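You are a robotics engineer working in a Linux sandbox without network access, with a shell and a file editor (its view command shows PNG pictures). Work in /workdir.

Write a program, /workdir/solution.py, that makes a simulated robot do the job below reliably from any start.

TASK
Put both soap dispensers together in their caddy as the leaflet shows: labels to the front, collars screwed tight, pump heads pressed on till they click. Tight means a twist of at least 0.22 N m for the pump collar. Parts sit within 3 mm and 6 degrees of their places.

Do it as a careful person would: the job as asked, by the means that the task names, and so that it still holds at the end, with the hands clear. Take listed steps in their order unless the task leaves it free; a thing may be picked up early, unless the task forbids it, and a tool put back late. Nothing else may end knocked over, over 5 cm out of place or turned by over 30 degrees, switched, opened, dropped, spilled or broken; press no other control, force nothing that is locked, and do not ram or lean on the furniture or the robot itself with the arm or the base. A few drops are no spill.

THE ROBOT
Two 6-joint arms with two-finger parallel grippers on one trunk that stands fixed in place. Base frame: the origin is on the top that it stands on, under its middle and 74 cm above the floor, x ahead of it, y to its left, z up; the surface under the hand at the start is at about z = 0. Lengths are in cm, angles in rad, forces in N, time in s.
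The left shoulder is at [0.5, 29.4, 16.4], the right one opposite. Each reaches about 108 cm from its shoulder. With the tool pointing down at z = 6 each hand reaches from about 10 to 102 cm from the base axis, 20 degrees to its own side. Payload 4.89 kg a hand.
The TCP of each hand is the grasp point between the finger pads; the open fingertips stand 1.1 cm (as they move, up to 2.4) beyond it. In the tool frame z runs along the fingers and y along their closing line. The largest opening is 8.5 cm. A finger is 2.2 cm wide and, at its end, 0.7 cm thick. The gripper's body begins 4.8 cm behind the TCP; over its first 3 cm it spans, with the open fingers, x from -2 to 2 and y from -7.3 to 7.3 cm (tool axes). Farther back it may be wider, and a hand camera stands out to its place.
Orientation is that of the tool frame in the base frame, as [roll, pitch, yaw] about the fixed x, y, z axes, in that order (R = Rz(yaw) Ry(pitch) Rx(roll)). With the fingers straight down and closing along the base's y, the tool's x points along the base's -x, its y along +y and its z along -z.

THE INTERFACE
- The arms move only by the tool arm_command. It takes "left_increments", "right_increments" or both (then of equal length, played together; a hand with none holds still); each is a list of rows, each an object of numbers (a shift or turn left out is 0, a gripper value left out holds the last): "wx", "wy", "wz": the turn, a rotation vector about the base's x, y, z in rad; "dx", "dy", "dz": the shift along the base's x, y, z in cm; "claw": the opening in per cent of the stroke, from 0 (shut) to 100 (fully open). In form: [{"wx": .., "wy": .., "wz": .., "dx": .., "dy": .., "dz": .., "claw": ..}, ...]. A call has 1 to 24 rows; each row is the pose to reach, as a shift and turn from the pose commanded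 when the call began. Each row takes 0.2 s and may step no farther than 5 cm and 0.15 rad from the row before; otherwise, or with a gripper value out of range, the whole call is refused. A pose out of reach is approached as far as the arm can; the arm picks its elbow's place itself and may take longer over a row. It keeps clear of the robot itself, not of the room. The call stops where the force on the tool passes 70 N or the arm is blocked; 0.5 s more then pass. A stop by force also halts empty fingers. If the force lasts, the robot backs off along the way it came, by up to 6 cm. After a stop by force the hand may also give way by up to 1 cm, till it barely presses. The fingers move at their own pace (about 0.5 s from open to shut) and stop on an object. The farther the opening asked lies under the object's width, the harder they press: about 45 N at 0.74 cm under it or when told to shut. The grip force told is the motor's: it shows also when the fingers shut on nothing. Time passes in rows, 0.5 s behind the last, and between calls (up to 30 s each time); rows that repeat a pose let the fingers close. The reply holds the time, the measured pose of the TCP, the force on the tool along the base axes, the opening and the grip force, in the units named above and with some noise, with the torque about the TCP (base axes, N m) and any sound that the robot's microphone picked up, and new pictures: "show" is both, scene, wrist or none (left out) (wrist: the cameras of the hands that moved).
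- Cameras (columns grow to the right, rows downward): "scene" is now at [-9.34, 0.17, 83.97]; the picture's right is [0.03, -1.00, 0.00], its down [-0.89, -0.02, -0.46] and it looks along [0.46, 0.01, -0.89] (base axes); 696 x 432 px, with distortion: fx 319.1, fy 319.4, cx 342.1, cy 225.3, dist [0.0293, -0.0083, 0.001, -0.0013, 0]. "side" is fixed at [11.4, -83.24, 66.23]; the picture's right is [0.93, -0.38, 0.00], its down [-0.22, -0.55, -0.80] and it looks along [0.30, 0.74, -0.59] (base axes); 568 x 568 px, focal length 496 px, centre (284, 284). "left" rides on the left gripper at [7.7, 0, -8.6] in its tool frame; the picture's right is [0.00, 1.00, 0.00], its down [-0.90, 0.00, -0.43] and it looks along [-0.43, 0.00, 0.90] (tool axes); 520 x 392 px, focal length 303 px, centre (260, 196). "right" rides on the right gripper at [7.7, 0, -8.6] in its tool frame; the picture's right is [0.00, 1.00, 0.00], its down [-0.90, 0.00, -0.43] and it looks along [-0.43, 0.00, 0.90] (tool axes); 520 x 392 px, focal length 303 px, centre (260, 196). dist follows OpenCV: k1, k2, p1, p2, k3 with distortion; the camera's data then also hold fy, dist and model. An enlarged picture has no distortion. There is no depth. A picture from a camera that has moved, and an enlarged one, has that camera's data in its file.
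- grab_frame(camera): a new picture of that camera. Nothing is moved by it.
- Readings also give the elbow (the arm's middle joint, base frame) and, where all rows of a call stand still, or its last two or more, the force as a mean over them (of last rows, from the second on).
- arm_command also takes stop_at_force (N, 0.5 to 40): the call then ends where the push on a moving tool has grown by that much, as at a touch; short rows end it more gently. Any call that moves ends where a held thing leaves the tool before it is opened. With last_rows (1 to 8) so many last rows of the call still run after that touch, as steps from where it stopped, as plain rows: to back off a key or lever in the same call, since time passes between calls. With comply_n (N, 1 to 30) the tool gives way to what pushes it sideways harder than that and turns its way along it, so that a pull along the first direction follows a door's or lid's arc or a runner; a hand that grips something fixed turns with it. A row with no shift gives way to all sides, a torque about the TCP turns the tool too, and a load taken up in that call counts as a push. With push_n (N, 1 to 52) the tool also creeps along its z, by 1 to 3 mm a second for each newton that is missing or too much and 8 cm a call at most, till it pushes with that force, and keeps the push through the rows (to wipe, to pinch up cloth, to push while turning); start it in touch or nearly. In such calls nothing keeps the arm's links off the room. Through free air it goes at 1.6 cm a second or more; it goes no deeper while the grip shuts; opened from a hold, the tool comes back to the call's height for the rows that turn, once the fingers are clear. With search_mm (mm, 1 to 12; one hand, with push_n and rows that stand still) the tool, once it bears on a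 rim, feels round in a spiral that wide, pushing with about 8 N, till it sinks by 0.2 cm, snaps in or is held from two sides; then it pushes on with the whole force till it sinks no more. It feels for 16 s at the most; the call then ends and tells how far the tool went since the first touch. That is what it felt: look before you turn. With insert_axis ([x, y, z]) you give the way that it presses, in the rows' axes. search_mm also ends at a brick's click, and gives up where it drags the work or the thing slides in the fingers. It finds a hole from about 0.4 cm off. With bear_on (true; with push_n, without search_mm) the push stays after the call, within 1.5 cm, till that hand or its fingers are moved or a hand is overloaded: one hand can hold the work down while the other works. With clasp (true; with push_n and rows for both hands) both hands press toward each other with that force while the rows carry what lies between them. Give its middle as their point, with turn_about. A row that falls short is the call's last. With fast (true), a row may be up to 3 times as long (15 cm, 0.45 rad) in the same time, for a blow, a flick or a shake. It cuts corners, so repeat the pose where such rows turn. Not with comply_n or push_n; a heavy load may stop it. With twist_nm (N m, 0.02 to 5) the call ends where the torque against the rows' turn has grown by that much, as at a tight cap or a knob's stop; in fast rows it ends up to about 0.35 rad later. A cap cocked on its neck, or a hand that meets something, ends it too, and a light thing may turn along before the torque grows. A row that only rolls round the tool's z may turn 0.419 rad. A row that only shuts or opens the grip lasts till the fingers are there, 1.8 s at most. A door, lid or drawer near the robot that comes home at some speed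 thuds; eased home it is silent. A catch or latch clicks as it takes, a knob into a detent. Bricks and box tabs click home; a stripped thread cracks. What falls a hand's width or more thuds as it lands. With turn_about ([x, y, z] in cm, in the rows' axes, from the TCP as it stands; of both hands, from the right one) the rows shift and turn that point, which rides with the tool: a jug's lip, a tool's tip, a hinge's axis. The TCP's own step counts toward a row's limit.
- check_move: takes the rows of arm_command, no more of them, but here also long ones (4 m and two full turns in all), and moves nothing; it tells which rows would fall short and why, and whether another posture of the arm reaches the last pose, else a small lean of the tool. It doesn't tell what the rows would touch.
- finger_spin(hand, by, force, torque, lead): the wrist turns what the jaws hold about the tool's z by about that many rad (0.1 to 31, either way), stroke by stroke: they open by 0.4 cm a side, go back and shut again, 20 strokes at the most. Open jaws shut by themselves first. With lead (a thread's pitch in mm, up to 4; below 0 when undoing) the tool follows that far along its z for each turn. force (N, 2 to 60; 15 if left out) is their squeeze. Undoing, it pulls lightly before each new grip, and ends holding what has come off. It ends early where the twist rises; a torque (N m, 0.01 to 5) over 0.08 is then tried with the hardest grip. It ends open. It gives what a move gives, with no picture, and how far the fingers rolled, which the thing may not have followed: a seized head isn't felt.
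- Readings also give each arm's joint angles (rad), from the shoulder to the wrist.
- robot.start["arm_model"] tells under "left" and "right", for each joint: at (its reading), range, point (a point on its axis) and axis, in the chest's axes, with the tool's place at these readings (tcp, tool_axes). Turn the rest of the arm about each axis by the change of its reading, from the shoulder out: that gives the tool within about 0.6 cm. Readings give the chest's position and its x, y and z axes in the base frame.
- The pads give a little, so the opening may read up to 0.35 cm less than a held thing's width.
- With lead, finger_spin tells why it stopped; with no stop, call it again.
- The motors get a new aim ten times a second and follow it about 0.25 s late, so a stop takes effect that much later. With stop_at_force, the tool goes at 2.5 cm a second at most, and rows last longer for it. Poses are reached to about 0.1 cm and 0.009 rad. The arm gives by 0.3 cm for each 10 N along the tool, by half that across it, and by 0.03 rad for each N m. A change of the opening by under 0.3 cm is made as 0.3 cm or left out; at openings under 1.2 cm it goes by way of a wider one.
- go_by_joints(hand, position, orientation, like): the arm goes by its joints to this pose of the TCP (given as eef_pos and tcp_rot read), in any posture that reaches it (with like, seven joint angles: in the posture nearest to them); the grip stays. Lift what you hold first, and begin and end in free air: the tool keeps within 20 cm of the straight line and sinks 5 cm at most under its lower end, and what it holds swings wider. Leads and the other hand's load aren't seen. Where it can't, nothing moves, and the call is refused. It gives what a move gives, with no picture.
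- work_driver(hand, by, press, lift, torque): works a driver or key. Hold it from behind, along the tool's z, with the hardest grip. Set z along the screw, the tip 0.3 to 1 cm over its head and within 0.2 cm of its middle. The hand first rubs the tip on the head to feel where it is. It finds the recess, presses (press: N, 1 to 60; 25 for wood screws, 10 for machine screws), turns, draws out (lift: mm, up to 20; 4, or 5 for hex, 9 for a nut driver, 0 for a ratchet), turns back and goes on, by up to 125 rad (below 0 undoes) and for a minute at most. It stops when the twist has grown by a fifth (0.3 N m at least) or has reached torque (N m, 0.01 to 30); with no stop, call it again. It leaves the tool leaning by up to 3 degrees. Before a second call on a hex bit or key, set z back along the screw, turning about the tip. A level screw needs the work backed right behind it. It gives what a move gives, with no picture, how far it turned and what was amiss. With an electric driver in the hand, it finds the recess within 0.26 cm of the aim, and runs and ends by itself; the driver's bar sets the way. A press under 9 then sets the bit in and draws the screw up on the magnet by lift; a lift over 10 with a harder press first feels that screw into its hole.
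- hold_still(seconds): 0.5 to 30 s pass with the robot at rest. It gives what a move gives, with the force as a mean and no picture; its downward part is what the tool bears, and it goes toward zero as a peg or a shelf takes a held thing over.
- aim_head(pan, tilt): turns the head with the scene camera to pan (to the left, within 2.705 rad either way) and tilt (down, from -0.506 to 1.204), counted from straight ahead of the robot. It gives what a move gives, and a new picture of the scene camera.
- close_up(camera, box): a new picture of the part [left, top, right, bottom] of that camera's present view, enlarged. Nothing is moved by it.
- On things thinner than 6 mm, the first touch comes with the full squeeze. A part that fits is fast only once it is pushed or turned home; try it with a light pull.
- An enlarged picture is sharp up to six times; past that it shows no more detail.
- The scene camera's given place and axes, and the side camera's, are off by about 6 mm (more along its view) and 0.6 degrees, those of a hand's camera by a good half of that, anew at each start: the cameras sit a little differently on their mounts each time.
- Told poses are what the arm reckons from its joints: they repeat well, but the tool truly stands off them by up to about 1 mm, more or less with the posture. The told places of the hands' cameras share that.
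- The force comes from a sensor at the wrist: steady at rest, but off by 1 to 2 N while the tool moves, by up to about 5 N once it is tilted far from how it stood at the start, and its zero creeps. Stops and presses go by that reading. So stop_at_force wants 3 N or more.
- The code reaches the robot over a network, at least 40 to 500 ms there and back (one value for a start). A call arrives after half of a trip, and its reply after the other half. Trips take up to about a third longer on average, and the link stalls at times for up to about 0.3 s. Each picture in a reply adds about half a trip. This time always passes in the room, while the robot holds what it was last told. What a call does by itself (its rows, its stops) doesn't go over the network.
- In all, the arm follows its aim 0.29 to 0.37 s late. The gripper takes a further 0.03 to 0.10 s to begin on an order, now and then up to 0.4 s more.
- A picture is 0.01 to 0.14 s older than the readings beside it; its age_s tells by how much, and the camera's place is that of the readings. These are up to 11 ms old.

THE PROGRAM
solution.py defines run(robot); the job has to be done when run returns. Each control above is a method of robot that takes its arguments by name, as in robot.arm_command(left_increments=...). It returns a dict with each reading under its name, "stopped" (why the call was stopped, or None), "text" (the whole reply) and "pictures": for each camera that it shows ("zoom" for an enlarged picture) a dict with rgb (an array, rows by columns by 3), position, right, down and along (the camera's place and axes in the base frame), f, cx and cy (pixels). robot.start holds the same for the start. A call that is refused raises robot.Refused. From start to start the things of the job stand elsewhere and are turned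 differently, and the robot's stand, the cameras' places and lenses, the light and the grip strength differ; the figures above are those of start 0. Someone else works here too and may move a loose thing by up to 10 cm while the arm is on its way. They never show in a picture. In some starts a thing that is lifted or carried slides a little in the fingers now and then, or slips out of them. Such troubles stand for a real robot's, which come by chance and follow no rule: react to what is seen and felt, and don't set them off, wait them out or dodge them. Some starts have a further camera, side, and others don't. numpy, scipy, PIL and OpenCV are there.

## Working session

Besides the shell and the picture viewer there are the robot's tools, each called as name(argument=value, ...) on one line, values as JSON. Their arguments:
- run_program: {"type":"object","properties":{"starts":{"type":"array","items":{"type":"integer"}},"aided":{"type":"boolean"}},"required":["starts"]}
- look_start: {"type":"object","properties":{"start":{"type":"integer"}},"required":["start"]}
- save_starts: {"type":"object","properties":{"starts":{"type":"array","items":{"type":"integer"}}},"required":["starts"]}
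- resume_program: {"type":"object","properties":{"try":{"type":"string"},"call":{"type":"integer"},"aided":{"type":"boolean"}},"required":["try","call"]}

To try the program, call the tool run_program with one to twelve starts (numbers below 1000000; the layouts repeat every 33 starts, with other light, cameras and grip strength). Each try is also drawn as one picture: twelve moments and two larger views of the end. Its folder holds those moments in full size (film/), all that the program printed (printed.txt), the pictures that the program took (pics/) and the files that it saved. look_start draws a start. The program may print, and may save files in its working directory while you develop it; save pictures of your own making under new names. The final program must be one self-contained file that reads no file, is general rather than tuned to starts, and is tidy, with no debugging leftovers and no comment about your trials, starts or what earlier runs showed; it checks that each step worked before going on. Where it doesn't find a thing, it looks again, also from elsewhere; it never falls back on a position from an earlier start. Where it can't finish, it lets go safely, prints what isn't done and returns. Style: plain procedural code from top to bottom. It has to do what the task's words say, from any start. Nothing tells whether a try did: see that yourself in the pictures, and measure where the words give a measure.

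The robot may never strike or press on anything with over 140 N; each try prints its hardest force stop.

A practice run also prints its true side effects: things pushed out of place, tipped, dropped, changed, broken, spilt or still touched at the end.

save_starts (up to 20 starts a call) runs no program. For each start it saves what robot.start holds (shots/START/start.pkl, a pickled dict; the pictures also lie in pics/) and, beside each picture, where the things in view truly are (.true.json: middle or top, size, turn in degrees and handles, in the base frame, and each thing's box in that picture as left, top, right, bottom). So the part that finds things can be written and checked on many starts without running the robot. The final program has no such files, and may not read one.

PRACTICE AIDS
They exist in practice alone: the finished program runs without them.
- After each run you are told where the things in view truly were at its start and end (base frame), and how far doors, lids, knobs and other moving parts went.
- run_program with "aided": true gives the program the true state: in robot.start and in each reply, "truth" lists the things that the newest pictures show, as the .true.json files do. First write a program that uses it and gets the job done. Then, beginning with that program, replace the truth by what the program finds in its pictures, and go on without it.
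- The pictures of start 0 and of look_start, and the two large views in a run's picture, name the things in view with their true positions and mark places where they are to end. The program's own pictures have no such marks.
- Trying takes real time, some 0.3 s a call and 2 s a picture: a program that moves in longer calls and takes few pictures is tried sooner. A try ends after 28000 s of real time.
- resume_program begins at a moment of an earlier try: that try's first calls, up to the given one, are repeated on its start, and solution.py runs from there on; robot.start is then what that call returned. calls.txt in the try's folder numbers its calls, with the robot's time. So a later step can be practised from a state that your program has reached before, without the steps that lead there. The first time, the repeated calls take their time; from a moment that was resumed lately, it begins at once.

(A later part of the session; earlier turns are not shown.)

```bash
cd /workdir && cat src/d_arms.py src/e_moves.py
```

```text
# ---------------------------------------------------------------- the arms and the room they need
# The robot is taken as balls: rows of x, y, z and radius.

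TURNING = [0, 1, 3, 4, 5, 6]
DOWNWARD = turned(Y, 180)
SNUG, ROOMY = 0.08, 2.0
SHY = 1.0                               # the robot keeps at least so far from itself


def tool_pose(hand):
    return frame(S.reply[hand + '_eef_pos'], Rotation.from_euler('xyz', S.reply[hand + '_tcp_rot']).as_rotvec())


def joints_of(hand):
    return np.array(S.reply[hand + '_joint angles'])[TURNING]


def gap_of(hand):
    return S.reply[hand + '_finger_gap']


def other_hand(hand):
    return HANDS[hand == 'left']


def beads(start, end, radius):
    count = int(np.linalg.norm(np.subtract(end, start)) / radius) + 2
    return np.c_[np.linspace(start, end, count), np.full(count, radius)]


def make_arm(hand):
    start, model = S.robot.start, S.robot.start['arm_model'][hand]
    chest = frame_from_axes(start['chest position'], start['chest axes'])
    tool = chest @ frame_from_axes(model['tcp'], model['tool_axes'])
    points, axes = apply(chest, np.array(model['point'])[TURNING]), unit(np.array(model['axis'])[TURNING] @ chest[:3, :3].T)
    twists = np.zeros((6, 4, 4))
    twists[:, :3, :3], twists[:, :3, 3] = np.cross(np.eye(3), axes[:, None]), np.cross(points, axes)
    base, shoulder, elbow, wrist, knee, heel = points
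    side, corner = unit(shoulder - base), knee + axes[4] * (axes[4] @ (heel - knee))
    parts = [beads(base + 4 * side, shoulder + 2 * side, 6.3),
             np.r_[beads(shoulder, elbow + 13 * side, 5.5), beads(elbow + 2 * side, elbow + 14 * side, 5.8)],
             np.r_[beads(elbow, wrist, 4.3), beads(elbow, elbow + 6 * unit(wrist - elbow), 6.0)],
             beads(wrist - 2.5 * side, knee, 4.8),
             np.r_[beads(knee, corner, 4.6), beads(corner - 2 * tool[:3, 2], corner + 2 * tool[:3, 2], 4.6)]]
    limits = np.array(model['range'])[TURNING] + (0.1, -0.1)
    limits[2], limits[4] = limits[2] + (0.17, 0.06), (0.4, np.pi - 0.4)
    return SimpleNamespace(at=np.array(model['at'])[TURNING], limits=limits, points=points, axes=axes, twists=twists, tool=tool,
                           corner=corner, balls=np.vstack(parts), link=np.repeat(range(5), [len(part) for part in parts]), barred=[])


def joint_turn(arm, joint, angles):
    """The motions that turning one joint of the model's posture by each of the angles makes."""
    twist, angles = arm.twists[joint], angles[:, None, None]
    return np.eye(4) + np.sin(angles) * twist + (1 - np.cos(angles)) * (twist @ twist)


def link_poses(arm, joints):
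    """For each posture, how each link has moved from the model's posture."""
    steps = [joint_turn(arm, joint, angles) for joint, angles in enumerate((np.atleast_2d(joints) - arm.at).T)]
    return np.stack(list(itertools.accumulate(steps, np.matmul)), 1)


def carried_by(poses, points):
    return (poses[..., :3, :3] @ points[..., :3, None])[..., 0] + poses[..., :3, 3]


def turn_toward(axis, a, b):
    """The angles about the axis that turn the vectors a toward the vectors b."""
    return np.arctan2(np.cross(a, b) @ axis, (a * b).sum(-1) - (a @ axis) * (b @ axis))


def turn_till(axis, a, b, products):
    """The angles about the axis that give a, which is square to it, these dot products with b.
    Of the two solutions, the one is taken that is 0 in the first row."""
    middle = turn_toward(axis, a, b) + 0 * products
    cosine = products / (np.linalg.norm(a) * np.linalg.norm(np.cross(b, axis), axis=-1) + 1e-9)
    return middle - np.sign(middle[0]) * np.arccos(cosine.clip(-1, 1))


def postures(hand, poses):
    """Joint angles for each of the tool poses, with the arm bent as at the start, and whether they reach it."""
    arm = S.arms[hand]
    (base, shoulder, elbow, wrist, *_), (pan, lift, bend, pitch, yaw, roll) = arm.points, arm.axes
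    motion, turns = np.r_[arm.tool[None], poses] @ inverse(arm.tool), np.zeros((6, len(poses) + 1))
    turns[0] = turn_till(pan, lift, carried_by(motion, arm.corner) - base, (arm.corner - base) @ lift)
    motion = joint_turn(arm, 0, -turns[0]) @ motion
    turns[4] = turn_till(yaw, roll, lift, motion[:, :3, :3] @ roll @ lift)
    turns[5] = turn_toward(roll, lift @ motion[:, :3, :3], lift @ joint_turn(arm, 4, turns[4])[:, :3, :3])
    motion = motion @ joint_turn(arm, 5, -turns[5]) @ joint_turn(arm, 4, -turns[4])
    forearm, upper, span = (np.cross(lift, v) for v in (wrist - elbow, shoulder - elbow, carried_by(motion, wrist) - shoulder))
    turns[2] = turn_till(bend, forearm, upper, (forearm @ forearm + upper @ upper - (span ** 2).sum(1)) / 2)
    turns[1] = turn_toward(lift, carried_by(joint_turn(arm, 2, turns[2]), wrist) - shoulder, carried_by(motion, wrist) - shoulder)
    turns[3] = turn_toward(pitch, yaw, (joint_turn(arm, 2, -turns[2]) @ joint_turn(arm, 1, -turns[1]) @ motion)[:, :3, :3] @ yaw)
    low, high = arm.limits.T
    joints = (arm.at + turns.T[1:] - (low + high) / 2 + np.pi) % (2 * np.pi) + (low + high) / 2 - np.pi
    misses = np.abs(link_poses(arm, joints)[:, 5] @ arm.tool - poses).max((1, 2))
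    return joints, (misses < 0.1) & ((low < joints) & (joints < high)).all(1)


@functools.lru_cache(None)
def gripper_balls(gap):
    tip, y = fingertip(gap), gap / 2
    finger = [beads((x, y + 0.35, tip - 0.35), (x, y + 0.35, tip - 3.4), 0.35)[::2] for x in (-0.75, -0.25, 0.25, 0.75)]
    finger += [beads((x, y + 0.95, tip - 0.95), (x, y + 0.95, tip - 3.4), 0.4)[::2] for x in (-0.4, 0.4)]
    finger += [beads((x, y + 1.3, tip - 4.8), (x, y + 2.2, tip - 4.8), 1.15) for x in (-0.8, 0.8)]
    finger += [beads((x, y + 2.4, tip - 5.8), (x, 5.1 + 0.11 * gap, -7.7 - 0.1 * gap), 1.35) for x in (-0.7, 0.7)]
    finger = np.vstack(finger)
    palm = [beads((x, -2.2, -5.5), (x, 2.2, -5.5), 0.8)[::2] for x in (-1.3, 0, 1.3)] + [beads((0, -2.2, -8), (0, 2.2, -8), 2.5)]
    body = [beads((0, 0, -12.5), (0, 0, -21), 4.1), np.c_[grid((-4.2, 5.2), [0], (-9.8, -11.4)), np.full(4, 1.9)],
            np.c_[grid((7.7, 9.1), (-0.5, 0.5), (-9.5, -11)), np.full(8, 1.7)]]
    return np.vstack([finger, finger * (1, -1, 1, 1), *palm, *body])


def is_holding(hand):
    return bool(S.held) and S.held.hand == hand


def tool_balls(hand, gap):
    """The gripper and what it holds, in the tool frame. Fingers that hold a part open by 1.2 cm at the most."""
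    if not is_holding(hand):
        return gripper_balls(round(gap, 1))
    points = apply(S.held.grip, S.held.shape.point[::len(S.held.shape.point) // 70 + 1])
    return np.r_[gripper_balls(round(min(gap, S.held.gap + 1.2), 1)), np.c_[points, np.zeros(len(points))]]


def room_among(things, centres, radii, reach=ROOMY + 1):
    """How far each ball is from the nearest of the things, up to the reach."""
    shape = centres.shape[:-1]
    centres, radii = centres.reshape(-1, 3), np.broadcast_to(radii, shape).ravel()
    room = np.full(len(centres), reach)
    for thing in things:
        corners = apply(thing.pose, thing.shape.corners)
        outside = np.maximum(corners.min(0) - centres, centres - corners.max(0)).clip(0)
        distance = np.sqrt(np.einsum('ij,ij->i', outside, outside))
        near = np.flatnonzero(distance - radii < reach)
        if len(near):
            depth = depth_in(thing, centres[near])
            room[near] = np.minimum(room[near], np.where(distance[near] > 0, np.maximum(depth, distance[near]), depth) - radii[near])
    return room.reshape(shape)


def room_between(centres, radii, other_centres, other_radii):
    squares = ((centres ** 2).sum(-1)[..., None] + (other_centres ** 2).sum(-1)[..., None, :]
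               - 2 * centres @ other_centres.swapaxes(-1, -2))
    return (np.sqrt(squares.clip(0)) - other_radii).min(-1) - radii


def tool_room(poses, gap, things, floor=0):
    """For each tool pose, how far the gripper is from the things and the floor."""
    balls = gripper_balls(round(gap, 1))
    centres = carried_by(poses[:, None], balls)
    return np.minimum(room_among(things, centres, balls[:, 3]), centres[..., 2] - balls[:, 3] - floor).min(1)


def body_of(hand, poses, joints, gap):
    """The arm's and the tool's balls: their centres for each tool pose, their radii and their links."""
    arm, balls = S.arms[hand], tool_balls(hand, gap)
    centres = np.hstack([carried_by(link_poses(arm, joints)[:, arm.link], arm.balls), carried_by(poses[:, None], balls)])
    return centres, np.r_[arm.balls[:, 3], balls[:, 3]], np.r_[arm.link, np.full(len(balls), 5)]


def room_at(hand, poses, joints, gap, things, other_pose=None):
    """For each tool pose: the room of each ball of that arm from the rest of the robot, then from the things and the bench top."""
    centres, radii, link = body_of(hand, poses, joints, gap)
    outer = np.minimum(room_among([thing for thing in things if thing.kind != 'arm base'], centres, radii), centres[..., 2] - radii)
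    inner = np.full(outer.shape, ROOMY + 1)
    inner[:, link > 1] = room_among(of_kind('arm base'), centres[:, link > 1], radii[link > 1] + SHY)
    for far, near in ((link > 2, link < 2), (link == 5, link == 2)):
        inner[:, far] = np.minimum(inner[:, far], room_between(centres[:, far], radii[far] + SHY, centres[:, near], radii[near]))
    if other_pose is not None:
        other = other_hand(hand)
        other_centres, other_radii, _ = body_of(other, other_pose[None], postures(other, other_pose[None])[0], gap_of(other))
        inner = np.minimum(inner, room_between(centres, radii + SHY, other_centres[0], other_radii.clip(5)))
    return np.hstack([inner, outer])


def effort(hand, poses, gap, things):
    """For each tool pose, how far, cramped and awkward it is for that arm; infinite where it can't be taken."""
    poses = np.reshape(poses, (-1, 4, 4))
    cost = np.full(len(poses), np.inf)
    joints, reached = postures(hand, poses)
    if reached.any():
        poses, joints, arm = poses[reached], joints[reached], S.arms[hand]
        room = room_at(hand, poses, joints, gap, things)
        way = np.abs(joints - joints_of(hand)) @ (0.6, 0.2, 0.2, 0.2, 0.2, 0.15)
        cramped = 2 * (ROOMY - room[:, :-len(tool_balls(hand, gap))].min(1)).clip(0)
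        awkward = (np.abs(joints[:, [0, 4, 5]] - (0, np.pi / 2, 0)) - (0.7, 0.6, 2.2)).clip(0) @ (4, 2, 2)
        barred = [any(np.abs(posture - other).max() < width for other, width in arm.barred) for posture in joints]
        cost[reached] = np.where((room.min(1) <= SNUG) | barred, np.inf, way + cramped + awkward)
    return cost


def straight(start, goal, step=4.4, angle=0.135):
    """Poses along the straight way, no farther apart than that."""
    shift, turn = goal[:3, 3] - start[:3, 3], turn_of(goal @ inverse(start))
    count = int(max(np.linalg.norm(shift) / step, np.linalg.norm(turn) / angle)) + 1
    return [nudged(start, shift * k / count, turn * k / count, start[:3, 3]) for k in range(1, count + 1)]


def swing(hand, start, goal):
    """Poses along the way on which the joints turn evenly from one posture to the other."""
    arm = S.arms[hand]
    fine = link_poses(arm, np.linspace(start, goal, 300))[:, 5] @ arm.tool
    shifts = np.linalg.norm(np.diff(fine[:, :3, 3], axis=0), axis=1)
    turns = Rotation.from_matrix(fine[1:, :3, :3] @ fine[:-1, :3, :3].swapaxes(1, 2)).magnitude()
    run = np.cumsum(np.maximum(shifts / 4.1, turns / 0.125))
    count = int(run[-1]) + 1
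    return list(fine[1:][np.searchsorted(run, np.arange(1, count + 1) / count * run[-1] - 1e-9)])


def raised(pose, balls, level, way=Z):
    """The pose, moved that way if need be till the balls are above the level."""
    return frame(way / max(way[2], 0.5) * max(0, level - (apply(pose, balls[:, :3])[:, 2] - balls[:, 3]).min())) @ pose


def route(hand, goal, gap, other_pose):
    """Tool poses that lead to the goal clear of everything, with the other hand at that pose: up, across and down.
    A narrow way is taken only if there is no roomy one. None if there is no way."""
    start, balls, things = tool_pose(hand), tool_balls(hand, gap), all_but(S.held)
    middle = frame((38, 22 if hand == 'left' else -22, 38)) @ DOWNWARD
    levels = ([0] if gap_between(start, goal) < 5 else []) + [19, 27, 35, 10]
    courses = [(level, []) for level in levels] + [(level, [middle]) for level in (19, 30, 0)]
    ways = [(Z, Z)] + ([(-start[:3, 2], -goal[:3, 2])] if max(start[2, 2], goal[2, 2]) > -0.99 else [])
    narrow, narrowest = None, 0.6
    for (level, via), (leaving, coming) in itertools.product(courses, ways):
        stations = np.array([raised(start, balls, level, leaving), *via, raised(goal, balls, level, coming)])
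        joints = postures(hand, stations)[0]
        poses = [start] + (straight(start, stations[0]) if gap_between(start, stations[0]) > 0.1 else [])
        for here, there in zip(joints, joints[1:]):
            poses += swing(hand, here, there)
        poses = np.array(poses + straight(poses[-1], goal))
        joints, reached = postures(hand, poses)
        room = room_at(hand, poses, joints, gap, things, other_pose)
        if room[-1].min() <= 0:
            break
        least = room[room < np.minimum(room[0], room[-1]) - 0.3].min(initial=ROOMY)
        if reached[3:].all() and np.abs(np.diff(joints, axis=0)).max() < 0.8:
            if least > ROOMY - 0.3:
                return list(poses[1:])
            if least > narrowest:
                narrow, narrowest = list(poses[1:]), least
    return narrow


# ---------------------------------------------------------------- moving and looking

WIDEST = 8.5
GIVE = 0.03                             # of the arm along the tool, in cm for each newton


class Setback(Exception):
    """A step didn't work."""


def note(reply):
    """Takes in the robot's reply, and notices when the held part is gone."""
    S.reply = reply
    part = S.held
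    if part:
        part.clicked |= 'heard: snap' in reply['text']
        part.pose = tool_pose(part.hand) @ part.grip
        if gap_of(part.hand) < part.gap - 0.25:
            S.held, S.things, S.outdated = None, all_but(part), True
            raise Setback(f'the {part.kind} slipped out of the fingers')


def rows_to(hand, poses, gap):
    """The rows that lead from the present pose through the poses, as an argument for the robot."""
    now, turn, rows = tool_pose(hand), np.zeros(3), []
    for pose in poses:
        short = turn_of(pose @ inverse(now))
        turn = min((short, short - 2 * np.pi * unit(short)), key=lambda way: np.linalg.norm(way - turn))
        rows.append(dict(zip(('dx', 'dy', 'dz', 'wx', 'wy', 'wz'), np.r_[(pose - now)[:3, 3], turn].tolist())))
    if gap is not None:
        rows[0]['claw'] = gap / WIDEST * 100
    return {hand + '_increments': rows}


def play(hand, poses, gap=None, **options):
    """Leads the tool through the poses. False if it was stopped."""
    for first in range(0, len(poses), 20):
        if not is_near(tool_pose(hand), poses[first], 4.95, 0.149):
            return False
        note(S.robot.arm_command(**rows_to(hand, poses[first:first + 20], gap), **options))
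        if S.reply['stopped']:
            return False
    return True


def set_gap(hand, gap):
    play(hand, [tool_pose(hand)], max(gap, 0))


def glide(hand, goal, step=4.4):
    """Goes straight through free air."""
    if not play(hand, straight(tool_pose(hand), goal, step)) or gap_between(tool_pose(hand), goal) > 0.7:
        raise Setback(f'the {hand} arm was held up')


def rise(hand, height):
    glide(hand, frame(height * Z) @ tool_pose(hand), 2.5)


def feel(hand, start, goal, force, step):
    """Goes from the start, where the tool nearly is, toward the goal, till the push has grown by the force."""
    return play(hand, [start, *straight(start, goal, step)], stop_at_force=force)


def bar(hand, pose, width):
    """Rules out the postures within so many rad of the one for that pose."""
    S.arms[hand].barred.append((postures(hand, pose[None])[0][0], width))


def follow(hand, goal, gap, beyond=()):
    """Takes the tool to the goal and the empty fingers to the gap. False if there is no clear way there and on to the poses beyond."""
    poses, claw = route(hand, goal, gap, tool_pose(other_hand(hand))), None if is_holding(hand) else gap
    if poses is None:
        return False
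    S.verdict = S.robot.check_move(**rows_to(hand, [*poses[::-(len(poses) // 21 + 1)][::-1], *beyond], claw))['text']
    if 'fall short' in S.verdict:
        return False
    if not play(hand, poses, claw) or gap_between(tool_pose(hand), goal) > 1:
        bar(hand, goal, 0.3 if S.reply['stopped'] else 0.1)
        raise Setback(f'the {hand} arm was held up on its way')
    return True


def parkings(hand):
    """Poses that keep the hand out of the way: aside, or high up with the shoulder turned back. The one that it has comes first."""
    side, base = 1 if hand == 'left' else -1, frame((*S.arms[hand].points[0, :2], 0))
    poses = [frame((x, side * y, z)) @ DOWNWARD for x, y, z in ((40, 46, 42), (41, 28, 54))]
    poses += [base @ turned(Z, -side * bearing) @ frame((42, -13 * side, 94)) @ turned(Y, 95) for bearing in (30, 50, 68)]
    return sorted(poses, key=lambda pose: gap_between(tool_pose(hand), pose) > 1.5)


def park(hand, poses):
    return any(gap_between(tool_pose(hand), pose) < 1.5 or follow(hand, pose, WIDEST) for pose in poses)


def travel(hand, goal, gap=WIDEST, beyond=()):
    """Takes the tool to the goal, with the other hand parked where it leaves room. False if there is no clear way."""
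    other, last, S.verdict = other_hand(hand), np.array([goal, *beyond][-1:]), ''
    joints = postures(hand, last)[0]
    for pose in parkings(other):
        if room_at(hand, last, joints, gap, [], pose).min() > 0 and route(hand, goal, gap, pose) and park(other, [pose]):
            if follow(hand, goal, gap, beyond):
                S.busy = hand
                return True
            if 'fall short' in S.verdict and 'the other arm' not in S.verdict:
                break
    if 'fall short' in S.verdict:
        bar(hand, last[0], 0.1)
    return False


def reach_one(hands, poses, penalties=0, beyond=None):
    """Takes one of the hands to the handiest of the poses, and gives that hand and the pose's index.
    beyond: for each pose, one that the tool is to go on to."""
    costs = np.array([effort(hand, poses, WIDEST, all_but(S.held)) + 0.5 * (hand != S.busy) for hand in hands]) + penalties
    for which, index in zip(*np.unravel_index(np.argsort(costs, None)[:12], costs.shape)):
        if np.isfinite(costs[which, index]) and travel(hands[which], poses[index], beyond=() if beyond is None else [beyond[index]]):
            return hands[which], index
    raise Setback('no clear way was found')


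def camera_at(hand, eye, target, down):
    """The tool pose that has the camera at the eye, looking at the target with the picture's down toward that side."""
    along = unit(np.subtract(target, eye))
    right = unit(np.cross(down, along))
    return frame_from_axes(eye, [right, np.cross(along, right), along]) @ inverse(S.mount[hand])


def look(hand, point=None, size=None):
    """A view from the hand's camera: all of it, or so many cm round the point, enlarged."""
    if point is None:
        return make_view(hand, S.robot.grab_frame(camera=hand)['pictures'][hand], gap_of(hand))
    lens = S.robot.start['pictures'][hand]
    whole = np.array(lens['rgb'].shape[1::-1])
    local = apply(inverse(tool_pose(hand) @ S.mount[hand] @ S.correction[hand]), point)
    half = whole / 2 * np.clip(size * lens['f'] / local[2] / whole[1], 0.2, 1)
    centre = (local[:2] / local[2] * lens['f'] + (lens['cx'], lens['cy'])).clip(half, whole - half)
    box = [int(round(bound)) for bound in (*(centre - half), *(centre + half))]
    return make_view(hand, S.robot.close_up(camera=hand, box=box)['pictures']['zoom'], gap_of(hand))
```

```bash
cd /workdir && cat src/f_survey.py src/g_handle.py
```

```text
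# ---------------------------------------------------------------- surveying the bench

LOOKOUTS = {'left': [((48, 22), (34, 42)), ((31, 15), (25, 30)), ((38, 4), (36, 6)), ((42, 46), (42, 48))],
            'right': [((32, -12), (32, -12)), ((42, -27), (39, -27)), ((42, -44), (42, -44))]}
FURTHER_LOOKOUTS = {'left': [((26, 8), (14, 14)), ((36, 52), (20, 58)), ((56, 36), (58, 40))],
                    'right': [((26, -14), (14, -16)), ((52, -34), (56, -34))]}
NEAREST_BOARD = (31, -30, 0)            # the walls are reckoned from the pump board; from here till it is found
STOCK = {'green bottle': 1, 'amber bottle': 1, 'insert': 2, 'head': 2, 'collar': 2, 'seal': 2, 'sleeve': 2}


def is_fitted(thing):
    return any(thing is part for part in fitted_parts())


def loose(*kinds):
    return [thing for thing in of_kind(*kinds) if not is_fitted(thing) and thing is not S.held]


def overview(hand):
    """Wide views of the hand's side of the bench; with each further search they are more, and from other places."""
    views = []
    offset = 4 * min(S.searches, 1) * np.array([np.cos(2.4 * S.searches), np.sin(2.4 * S.searches)])
    for eye, target in LOOKOUTS[hand] + (FURTHER_LOOKOUTS[hand] if S.fruitless else []):
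        pose = camera_at(hand, (*(eye + offset), 46), (*target, 0), X)
        if np.isfinite(effort(hand, pose, WIDEST, all_but(S.held))[0]) and travel(hand, pose):
            views.append(look(hand))
    return views


def fitted_parts():
    return [part for stack in S.stacks.values() for part in stack.values()]


def move_caddy(pose):
    """What is fitted in the caddy moves with it."""
    caddy = of_kind('caddy')[0]
    for part in fitted_parts():
        part.pose = pose @ inverse(caddy.pose) @ part.pose
    caddy.pose = pose


def place_fixture(kind, views):
    """Finds a piece of furniture, or finds it again. True if it shows."""
    known = next(iter(of_kind(kind)), None)
    others, found = all_but(known, *of_kind('unknown')), []
    if known:
        found.append(make_thing(kind, known.pose))
        seen_in = sights(middle_of(known), known.shape.radius + 1.5, views, others)
        fit(found[0], seen_in, LEVEL, 0.2)
        refit(found[0], seen_in, (1.5, 1.5, 0), LEVEL)
    if not known or found[0].score < 0.25:
        found.append(find_fixture(kind, views, [thing for thing in others if not is_fitted(thing)]))
    best = max(found, key=lambda thing: thing.score)
    if not known and (best.score > 0.2 or kind == 'basket'):
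        S.things.append(best)
    elif best.score > 0.2:
        if kind == 'caddy':
            move_caddy(best.pose)
        known.pose = best.pose
    return best.score > 0.2


def calibrate(hand):
    """Measures the hand camera's place on the caddy, seen from above at several wrist angles."""
    for caddy in of_kind('caddy'):
        above, views = frame(caddy.pose[:3, 3]), []
        for y, z, yaw in ((0, 32, 0), (-9 if hand == 'right' or above[1, 3] > 6 else 9, 26, 0), (0, 22, 0), (0, 22, 90), (0, 22, -90)):
            if travel(hand, above @ frame((0, y, z)) @ turned(Z, yaw) @ DOWNWARD):
                views.append(look(hand, middle_of(caddy), 20))
        others = all_but(caddy, *of_kind('unknown'))
        scores = fit_mount(hand, caddy, sights(middle_of(caddy), 11, views, others)) if len(views) > 3 else [0]
        if min(scores) > max(0.25, 0.7 * max(scores)):
            S.calibrated.add(hand)
        else:
            S.correction[hand] = np.eye(4)


def survey():
    """Looks over the whole bench and finds the furniture and the loose parts anew."""
    S.things = all_but(*[part for part in loose(*STOCK) if not is_aloft(part.shape, part.pose)], *of_kind('unknown'))
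    if not of_kind('leaflet') or (len(of_kind(*POCKETS)) < 2 and not S.fruitless):
        S.things.append(make_thing('unknown', np.eye(4)))
    views = overview('right')
    if not of_kind('pump board') and place_fixture('pump board', views):
        of_kind('walls')[0].pose = frame(of_kind('pump board')[0].pose[:3, 3])
    views += overview('left')
    for hand in HANDS:
        if hand not in S.calibrated and place_fixture('caddy', views):
            calibrate(hand)
    for kind in FIXTURES:
        place_fixture(kind, views)
    S.searches += 1
    if len(S.calibrated) < 2 or not of_kind('leaflet') or not of_kind('pump board'):
        S.fruitless = True
        raise Setback('the caddy, the pump board or the leaflet was not found')
    S.things, S.spares, S.views, S.outdated = all_but(*of_kind('unknown')), [], views, False
    for kind, total in STOCK.items():
        count = total - len(of_kind(kind))
        found = [thing for thing in find_parts(kind, views, count) if thing.score > 0.13] if count else []
        S.things += found[:count]
        S.spares += found[count:count + 2]


def next_part(kind, near):
    """The loose part of that kind to go for: one that lies at the given place, or else the one that was seen best."""
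    for _ in range(4):
        spares = [thing for thing in S.spares if thing.kind == kind]
        if spares and not loose(kind):
            S.things.append(spares[0])
            S.spares = [thing for thing in S.spares if thing is not spares[0]]
        if loose(kind) and not S.outdated:
            S.fruitless = False
            return max(loose(kind), key=lambda part: part.score - 0.2 * len(part.tried) + (gap_between(part.pose, near) < 4))
        survey()
        S.fruitless = True
    raise Setback(f'no {kind} was found')


# ---------------------------------------------------------------- picking up and setting down

def holding(width, at, bite, squeeze, spins, lean=-1):
    """width: between the pads. at: the frame on the part at whose origin they pinch it. bite: how far the fingertips reach past that.
    squeeze: how far under the width they are told to close. spins: the angles about that frame's z at which it can be held.
    lean: how far the tool may lean from that axis when the part is put on its seat."""
    return SimpleNamespace(width=width, at=at, bite=bite, squeeze=squeeze, spins=spins, lean=lean, round=spins is ALL_ROUND)


ALL_ROUND, SQUARE, ANY_LEAN = range(0, 360, 15), range(0, 360, 90), range(-135, 136, 15)
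HOLDS = {'amber bottle': holding(5.4, frame(7 * Z), 1.5, 1.0, SQUARE, 30),
         'green bottle': holding(5.4, frame(7 * Z), 1.5, 1.0, SQUARE, 30),
         'seal': holding(2.78, frame(0.71 * Z), 0.45, 0.55, ALL_ROUND, 15),
         'insert': holding(0.77, frame(11.8 * Z), 1.25, 0.77, ALL_ROUND, 75),
         'collar': holding(3.5, frame(Z), 0.7, 0.7, ALL_ROUND, 15),
         'sleeve': holding(1.5, frame(0.6 * Z), 0.35, 0.6, ALL_ROUND, 15),
         'head': holding(2.6, frame(1.6 * Z), 0.75, 1.0, (0, 180, 25, -25, 155, 205), 15)}
# Further holds, to turn a fallen part over or to get it into the open.
MAKESHIFTS = {**{kind: [holding(2.8, frame(10.8 * Z), 0.8, 0.8, ALL_ROUND)] for kind in POCKETS},
              'seal': [holding(2.1, frame(0.15 * Z), 0.35, 0.55, ALL_ROUND)],
              'insert': [holding(1.5, frame(8.2 * Z), 0.5, 0.7, ALL_ROUND), holding(0.53, frame(5 * Z), 0.4, 0.53, ALL_ROUND)],
              'head': [holding(2.6, frame(1.6 * Z), 0.5, 1.0, [side + spin for side in (90, 270) for spin in (-50, -40, -30, 30, 40, 50)]),
                       holding(1.6, frame(0.5 * Z), 0.5, 0.7, ALL_ROUND),
                       holding(0.78, frame((2.9, 0, 1.65)), 0.5, 0.78, (0, 180))]}


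def recognise(part, views):
    """Finds the part's pose in close views. If it isn't there, it is struck off."""
    lowest, believed = lowest_of(part), part.score > 0.25
    settle(part, sights_of(part, views), 0.3)
    if part.score < 0.4 or tilt_of(part.pose) > 1:
        reach = 3.5 if part.kind in POCKETS else 1.2
        rival = identify(part.kind, core_of(part), views, TILTS[part.kind], reach, all_but(part), lowest if lowest > 5 else None)
        if rival.score > part.score + 0.05:
            part.pose, part.score = rival.pose, rival.score
    if part.score < 0.22:
        S.things = all_but(part)
        S.outdated |= believed
        raise Setback(f'the {part.kind} is not where it was seen')


def face_label(bottle, views):
    """Turns the bottle's frame so that its front is the side most likely to bear the label. True if that side is certain."""
    signs = label_signs(bottle, views)
    bottle.pose = bottle.pose @ turned(Z, 90 * np.argmax(signs + (0.1, 0, 0, 0)))
    return signs.max() > 0.8 or np.sort(signs)[-2] < -0.8


def is_blocked(hand, poses, part):
    """For each tool pose, whether the arm itself or some thing stands between the hand's camera and the part."""
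    lines = np.linspace(middle_of(part), (poses @ S.mount[hand])[:, :3, 3], 16, axis=1)[:, 1:]
    centres, radii, link = body_of(hand, poses, postures(hand, poses)[0], WIDEST)
    return np.minimum(room_between(lines, 0.5, centres[:, link < 4], radii[link < 4]), room_among(all_but(part), lines, 0)).min(1) < 0


def inspect(part):
    """Looks at the part from two sides for its pose, and at a bottle from a third if its label is still in doubt."""
    views, is_bottle = [], part.kind in POCKETS
    ways = [turned(Z, heading)[:3, :3] @ turned(Y, slope)[:3, 2] for heading in range(0, 360, 30) for slope in (25, 40)]
    for count in (1, 2, 3):
        middle, radius = middle_of(part), part.shape.radius
        sides = np.flatnonzero(np.abs(label_signs(part, S.views + views)) < 0.8) if is_bottle else []
        gains = [sum(way @ (part.pose @ turned(Z, 90 * side))[:3, 0] > 0.35 for side in sides)
                 + min([angle_between(way, eye_pose(view)[:3, 3] - middle) for view in views] + [45]) / 10 for way in ways]
        poses = np.array([camera_at('left', middle + (20 + 2 * radius) * way, middle, down) for way in ways for down in (X, Y, -Y, -X)])
        hand, _ = reach_one(HANDS, poses, penalties=[8 * is_blocked(hand, poses, part) - np.repeat(gains, 4) for hand in HANDS])
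        views.append(look(hand, middle, 2.5 * radius + 5))
        if count > 1:
            recognise(part, views)
            if not is_bottle or face_label(part, views):
                break
    return views


def grips_on(part, hold, leans):
    """Tool poses that hold the part, each with its lean from the part's axis and how far the pads are off their best place."""
    pose, grips = part.pose @ hold.at, []
    if hold.round and 1 < tilt_of(pose) < 179:
        pose = pose @ turned(Z, np.degrees(np.arctan2(pose[2, 1], pose[2, 0])))
    for lean in leans:
        nominal = turned(Y, lean) @ DOWNWARD @ frame((hold.bite - fingertip(hold.width)) * Z)
        if part.kind in POCKETS:
            lowers, backs = ((0, 2.4, 4.8), (0, 1.2)) if abs(lean) > 60 else ([0], [0])
            shifts = [(frame(-lower * Z) @ nominal @ frame(-back * Z), lower / 3 + 2 * back) for lower in lowers for back in backs]
        else:
            asides = (0, -0.45, 0.45, -0.88, 0.88) if lean else (0, -0.55, 0.55) if part.kind in ('seal', 'sleeve') else [0]
            backs = np.arange(0, hold.bite - 0.15, 0.25) if lean else [0]
            shifts = [(nominal @ frame((aside, 0, -back)), np.hypot(aside, 1.5 * back)) for aside in asides for back in backs]
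        spins = np.array([pose @ turned(Z, spin) for spin in hold.spins])
        grips += [(tool, lean, off) for shifted, off in shifts for tool in spins @ shifted if tool[2, 2] < -0.35]
    return grips


def plan_grasps(part, seat, hold, leans):
    """Ways to take the part by that hold at those leans from its axis. Along its axis alone, they have to suit its seat too."""
    grips, others, plans = grips_on(part, hold, leans), all_but(part), []
    for play_room in () if not grips else (2.0, 1.0) if part.kind in POCKETS else (1.4, 0.7):
        gap, (tools, lean, off) = hold.width + play_room, map(np.array, zip(*grips))
        free = (tool_room(tools, gap, S.things) > SNUG) & (tool_room(tools, hold.width + 0.4, S.things) > SNUG)
        tools, lean, off = tools[free], lean[free], off[free]
        if not free.any():
            continue
        hovers = tools @ frame(-(9 if part.kind in POCKETS else 6) * Z)
        crowded = 2 * (1.2 - tool_room(frame(Z) @ tools, gap, others)).clip(0) + 6 * (0.3 - tool_room(tools, gap, others)).clip(0)
        slope = np.degrees(np.arccos(-tools[:, 2, 2].clip(-1, 1)))
        cost = crowded + 2 * off - play_room + (slope / 30) ** 2 + (lean / 30) ** 2
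        detour = 7 - 1.5 * tool_room(inverse(part.pose) @ tools, gap, []).clip(-3, 0)
        for tried in part.tried:
            cost += 3 * (np.abs(tools[:, :3, 1] @ tried[:3, 1]) > 0.9)
        for hand in HANDS:
            total = cost + (effort(hand, tools, gap, others) + effort(hand, hovers, gap, S.things)) / 2 + 0.5 * (hand != S.busy)
            onward = np.where(np.abs(lean) <= hold.lean, 0, np.inf)
            if not hold.round:
                onward += effort(hand, seat @ inverse(part.pose) @ tools, hold.width + 1.5, all_but(part, *of_kind('caddy'))) / 2
            total += np.minimum(onward, detour) if len(leans) > 1 else onward
            plans += [SimpleNamespace(cost=total[i], hand=hand, tool=tools[i], hover=hovers[i], gap=gap, hold=hold,
                                      direct=np.isfinite(onward[i]), at_hand=is_near(tool_pose(hand), hovers[i], 3, 0.4))
                      for i in np.flatnonzero(np.isfinite(total))]
    return plans


def hover_over(part, seat, choices, loyalty):
    """Takes a hand over the part for the best grip that it can get to. Choices of hold and leans that give none are struck off.
    loyalty: how much worse a grip may be over which a hand stands already."""
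    while choices:
        tried = []
        for plan in sorted(plan_grasps(part, seat, *choices[0]), key=lambda plan: plan.cost - loyalty * plan.at_hand):
            if len(tried) < 20 and not any(plan.hand == other.hand and is_near(plan.tool, other.tool, 9, 0.4) for other in tried):
                if travel(plan.hand, plan.hover, plan.gap, [plan.tool]):
                    return plan
                tried.append(plan)
        choices.pop(0)
    part.tried.append(np.eye(4))
    raise Setback(f'the {part.kind} cannot be reached')


def take_hold(hand, part, hold):
    """Closes the fingers on the part and checks that they have it."""
    set_gap(hand, hold.width - hold.squeeze)
    if abs(gap_of(hand) - hold.width + 0.1) > 0.3:
        raise Setback(f'the fingers missed the {part.kind}')
    part.hand, part.gap, part.grip = hand, gap_of(hand), inverse(tool_pose(hand)) @ part.pose
    S.held = part


def grasp(part, seat):
    """Looks closely and takes hold of the part; it is held direct if that grip will do for putting it on its seat."""
    views = inspect(part) if part.kind in POCKETS or tilt_of(part.pose) > 1 or part.tried else []
    choices = [(HOLDS[part.kind], [0])] + [(hold, ANY_LEAN) for hold in (HOLDS[part.kind], *MAKESHIFTS.get(part.kind, []))]
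    for count in range(4):
        plan = hover_over(part, seat, choices, 1.5 * count ** 2)
        if count and plan.at_hand:
            break
        views.append(look(plan.hand, middle_of(part), 2 * part.shape.radius + 3.5))
        if score_of(part, sights_of(part, views[-1:])) < 0.12:
            views = views[-1:]
        recognise(part, views)
        if part.kind in POCKETS:
            face_label(part, views)
    else:
        raise Setback(f'the pose of the {part.kind} stays unclear')
    part.tried.append(plan.tool)
    feel(plan.hand, plan.hover, plan.tool, 8, 0.5)
    if gap_between(tool_pose(plan.hand), plan.tool) > 0.25:
        raise Setback(f'the fingers met something on their way to the {part.kind}')
    take_hold(plan.hand, part, plan.hold)
    part.tried, part.direct = [], plan.direct


def lift(part):
    """Lifts the part off its peg or out of its rack, then draws back the way that the hand came."""
    upright = tilt_of(part.pose) < 10
    rise(part.hand, 13 if upright and part.kind == 'insert' else 3.2 if upright and part.kind in POCKETS else 1)
    glide(part.hand, tool_pose(part.hand) @ frame(-4 * Z), 2.5)


def check_grip():
    """Looks at the held part: it may have slid or turned between the pads."""
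    part, hand = S.held, S.held.hand
    view = look(hand, middle_of(part), 2 * part.shape.radius + 3)
    tool, slide = view.fingers.pose, min(1.5, part.shape.radius)
    give = np.array([0.02 if part.kind in POCKETS else 0.08, 0.05, 0.05, 0.001, 0.004, 0.03 if part.kind == 'head' else 0.001])
    part.pose = tool @ part.grip
    seen_in = sights_of(part, [view], slide)
    swung = [tool @ turned(Y, angle) @ part.grip for angle in spread(20, 10 / part.shape.radius)]
    fit(part, seen_in, give, 0.1, tool[:3, :3])
    refit(part, seen_in, (0, 0, slide), give * (1, 1, 3, 1, 1, 1), tool[:3, :3])
    refit(part, seen_in, (0, 0, 0), give * (1, 1, 1, 1, 3, 1), tool[:3, :3], swung)
    refit(part, seen_in, (slide / 2, 0, slide), (0.5, 0.05, 0.5, 0.002, 0.1, give[5]), tool[:3, :3], swung)
    part.grip = inverse(tool) @ part.pose
    part.pose = tool_pose(hand) @ part.grip


def let_go(hand):
    S.held = None
    set_gap(hand, min(gap_of(hand) + 1.2, WIDEST))


def free_spots(count):
    """Open places on the bare bench top, handy to both arms and to the caddy."""
    spots = grid(np.arange(18, 50, 3), np.arange(-30, 46, 3), [0.5])
    room = room_among(all_but(S.held), spots, 0, 8.0)
    from_bases = np.min([np.hypot(*(spots - arm.points[0]).T[:2]) for arm in S.arms.values()], axis=0)
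    cost = np.hypot(*(spots - middle_of(of_kind('caddy')[0])).T[:2]) / 10 - room + (36 - from_bases).clip(0)
    best = [i for i in np.argsort(cost) if room[i] > 0.6 * S.held.shape.radius + 1.5]
    return spots[best[:count]] - 0.5 * Z


def bench_places(part):
    """Tool poses that put the held part on the bench top, as near to upright as the hand can turn it, and their costs.
    A bottle that wouldn't stand is laid flat, so that it can be taken from the side of its neck."""
    hand, axis, others = part.hand, part.grip[:3, 2], all_but(part)
    upright = np.degrees(np.arctan2(axis[0], -axis[2]))
    tilts = {max(0, abs(upright) - lean) for lean in (90, 75, 60, 45)}
    if part.kind in (*POCKETS, 'insert'):
        tilts = {90 if tilt > 10 or part.kind == 'insert' else tilt for tilt in tilts}
    places = list(itertools.product(enumerate(free_spots(14)), range(0, 360, 30)))
    goals, costs = [], []
    for tilt in tilts:
        leaning = turned(Y, upright - np.copysign(tilt, upright)) @ DOWNWARD @ part.grip
        poses = [resting(part.shape, turned(Z, heading) @ leaning, spot, 0) for (_, spot), heading in places] @ inverse(part.grip)
        short = max(0, 0.2 - tool_room(poses[:1], part.gap, [])[0])
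        poses = frame((short + 0.3) * Z) @ poses
        cost = tilt / 5 + 20 * short + np.array([rank / 4 for (rank, _), _ in places])
        cost += (effort(hand, poses, WIDEST, others) + effort(hand, poses @ frame(-6 * Z), WIDEST, others)) / 2
        if tilt == 90:
            regrips = poses @ turned(Y, np.copysign(40, upright) - upright) @ frame(-4 * Z)
            cost += np.min([effort(hand, regrips @ turned(Z, spin), WIDEST, others) for spin in (0, 180)], axis=0).clip(0, 30)
        goals, costs = [*goals, *poses], [*costs, *cost]
    return np.array(goals), np.array(costs)


def rack_places(insert):
    """Tool poses that hang the held insert into the hole of the rack that is farthest from the other insert, and their costs."""
    hole = max(rack_poses(), key=lambda pose: sum(gap_between(pose, other.pose) for other in loose('insert')))
    goals = np.array([hole @ turned(Z, spin) @ inverse(insert.grip) for spin in ALL_ROUND])
    return goals, effort(insert.hand, goals, WIDEST, all_but(insert, *of_kind('pump board')))


def set_down():
    """Puts the held part on a free place; an insert that is held by its stem goes into the rack."""
    part, hand = S.held, S.held.hand
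    check_grip()
    (goals, costs), height = (rack_places(part), 12.5) if part.kind == 'insert' and part.direct else (bench_places(part), 3)
    goal = goals[reach_one([hand], frame(height * Z) @ goals, penalties=costs, beyond=goals)[1]]
    feel(hand, frame(height * Z) @ goal, frame(-0.4 * Z) @ goal, 4, 0.25)
    let_go(hand)
    glide(hand, tool_pose(hand) @ frame(-6 * Z), 2.5)
```

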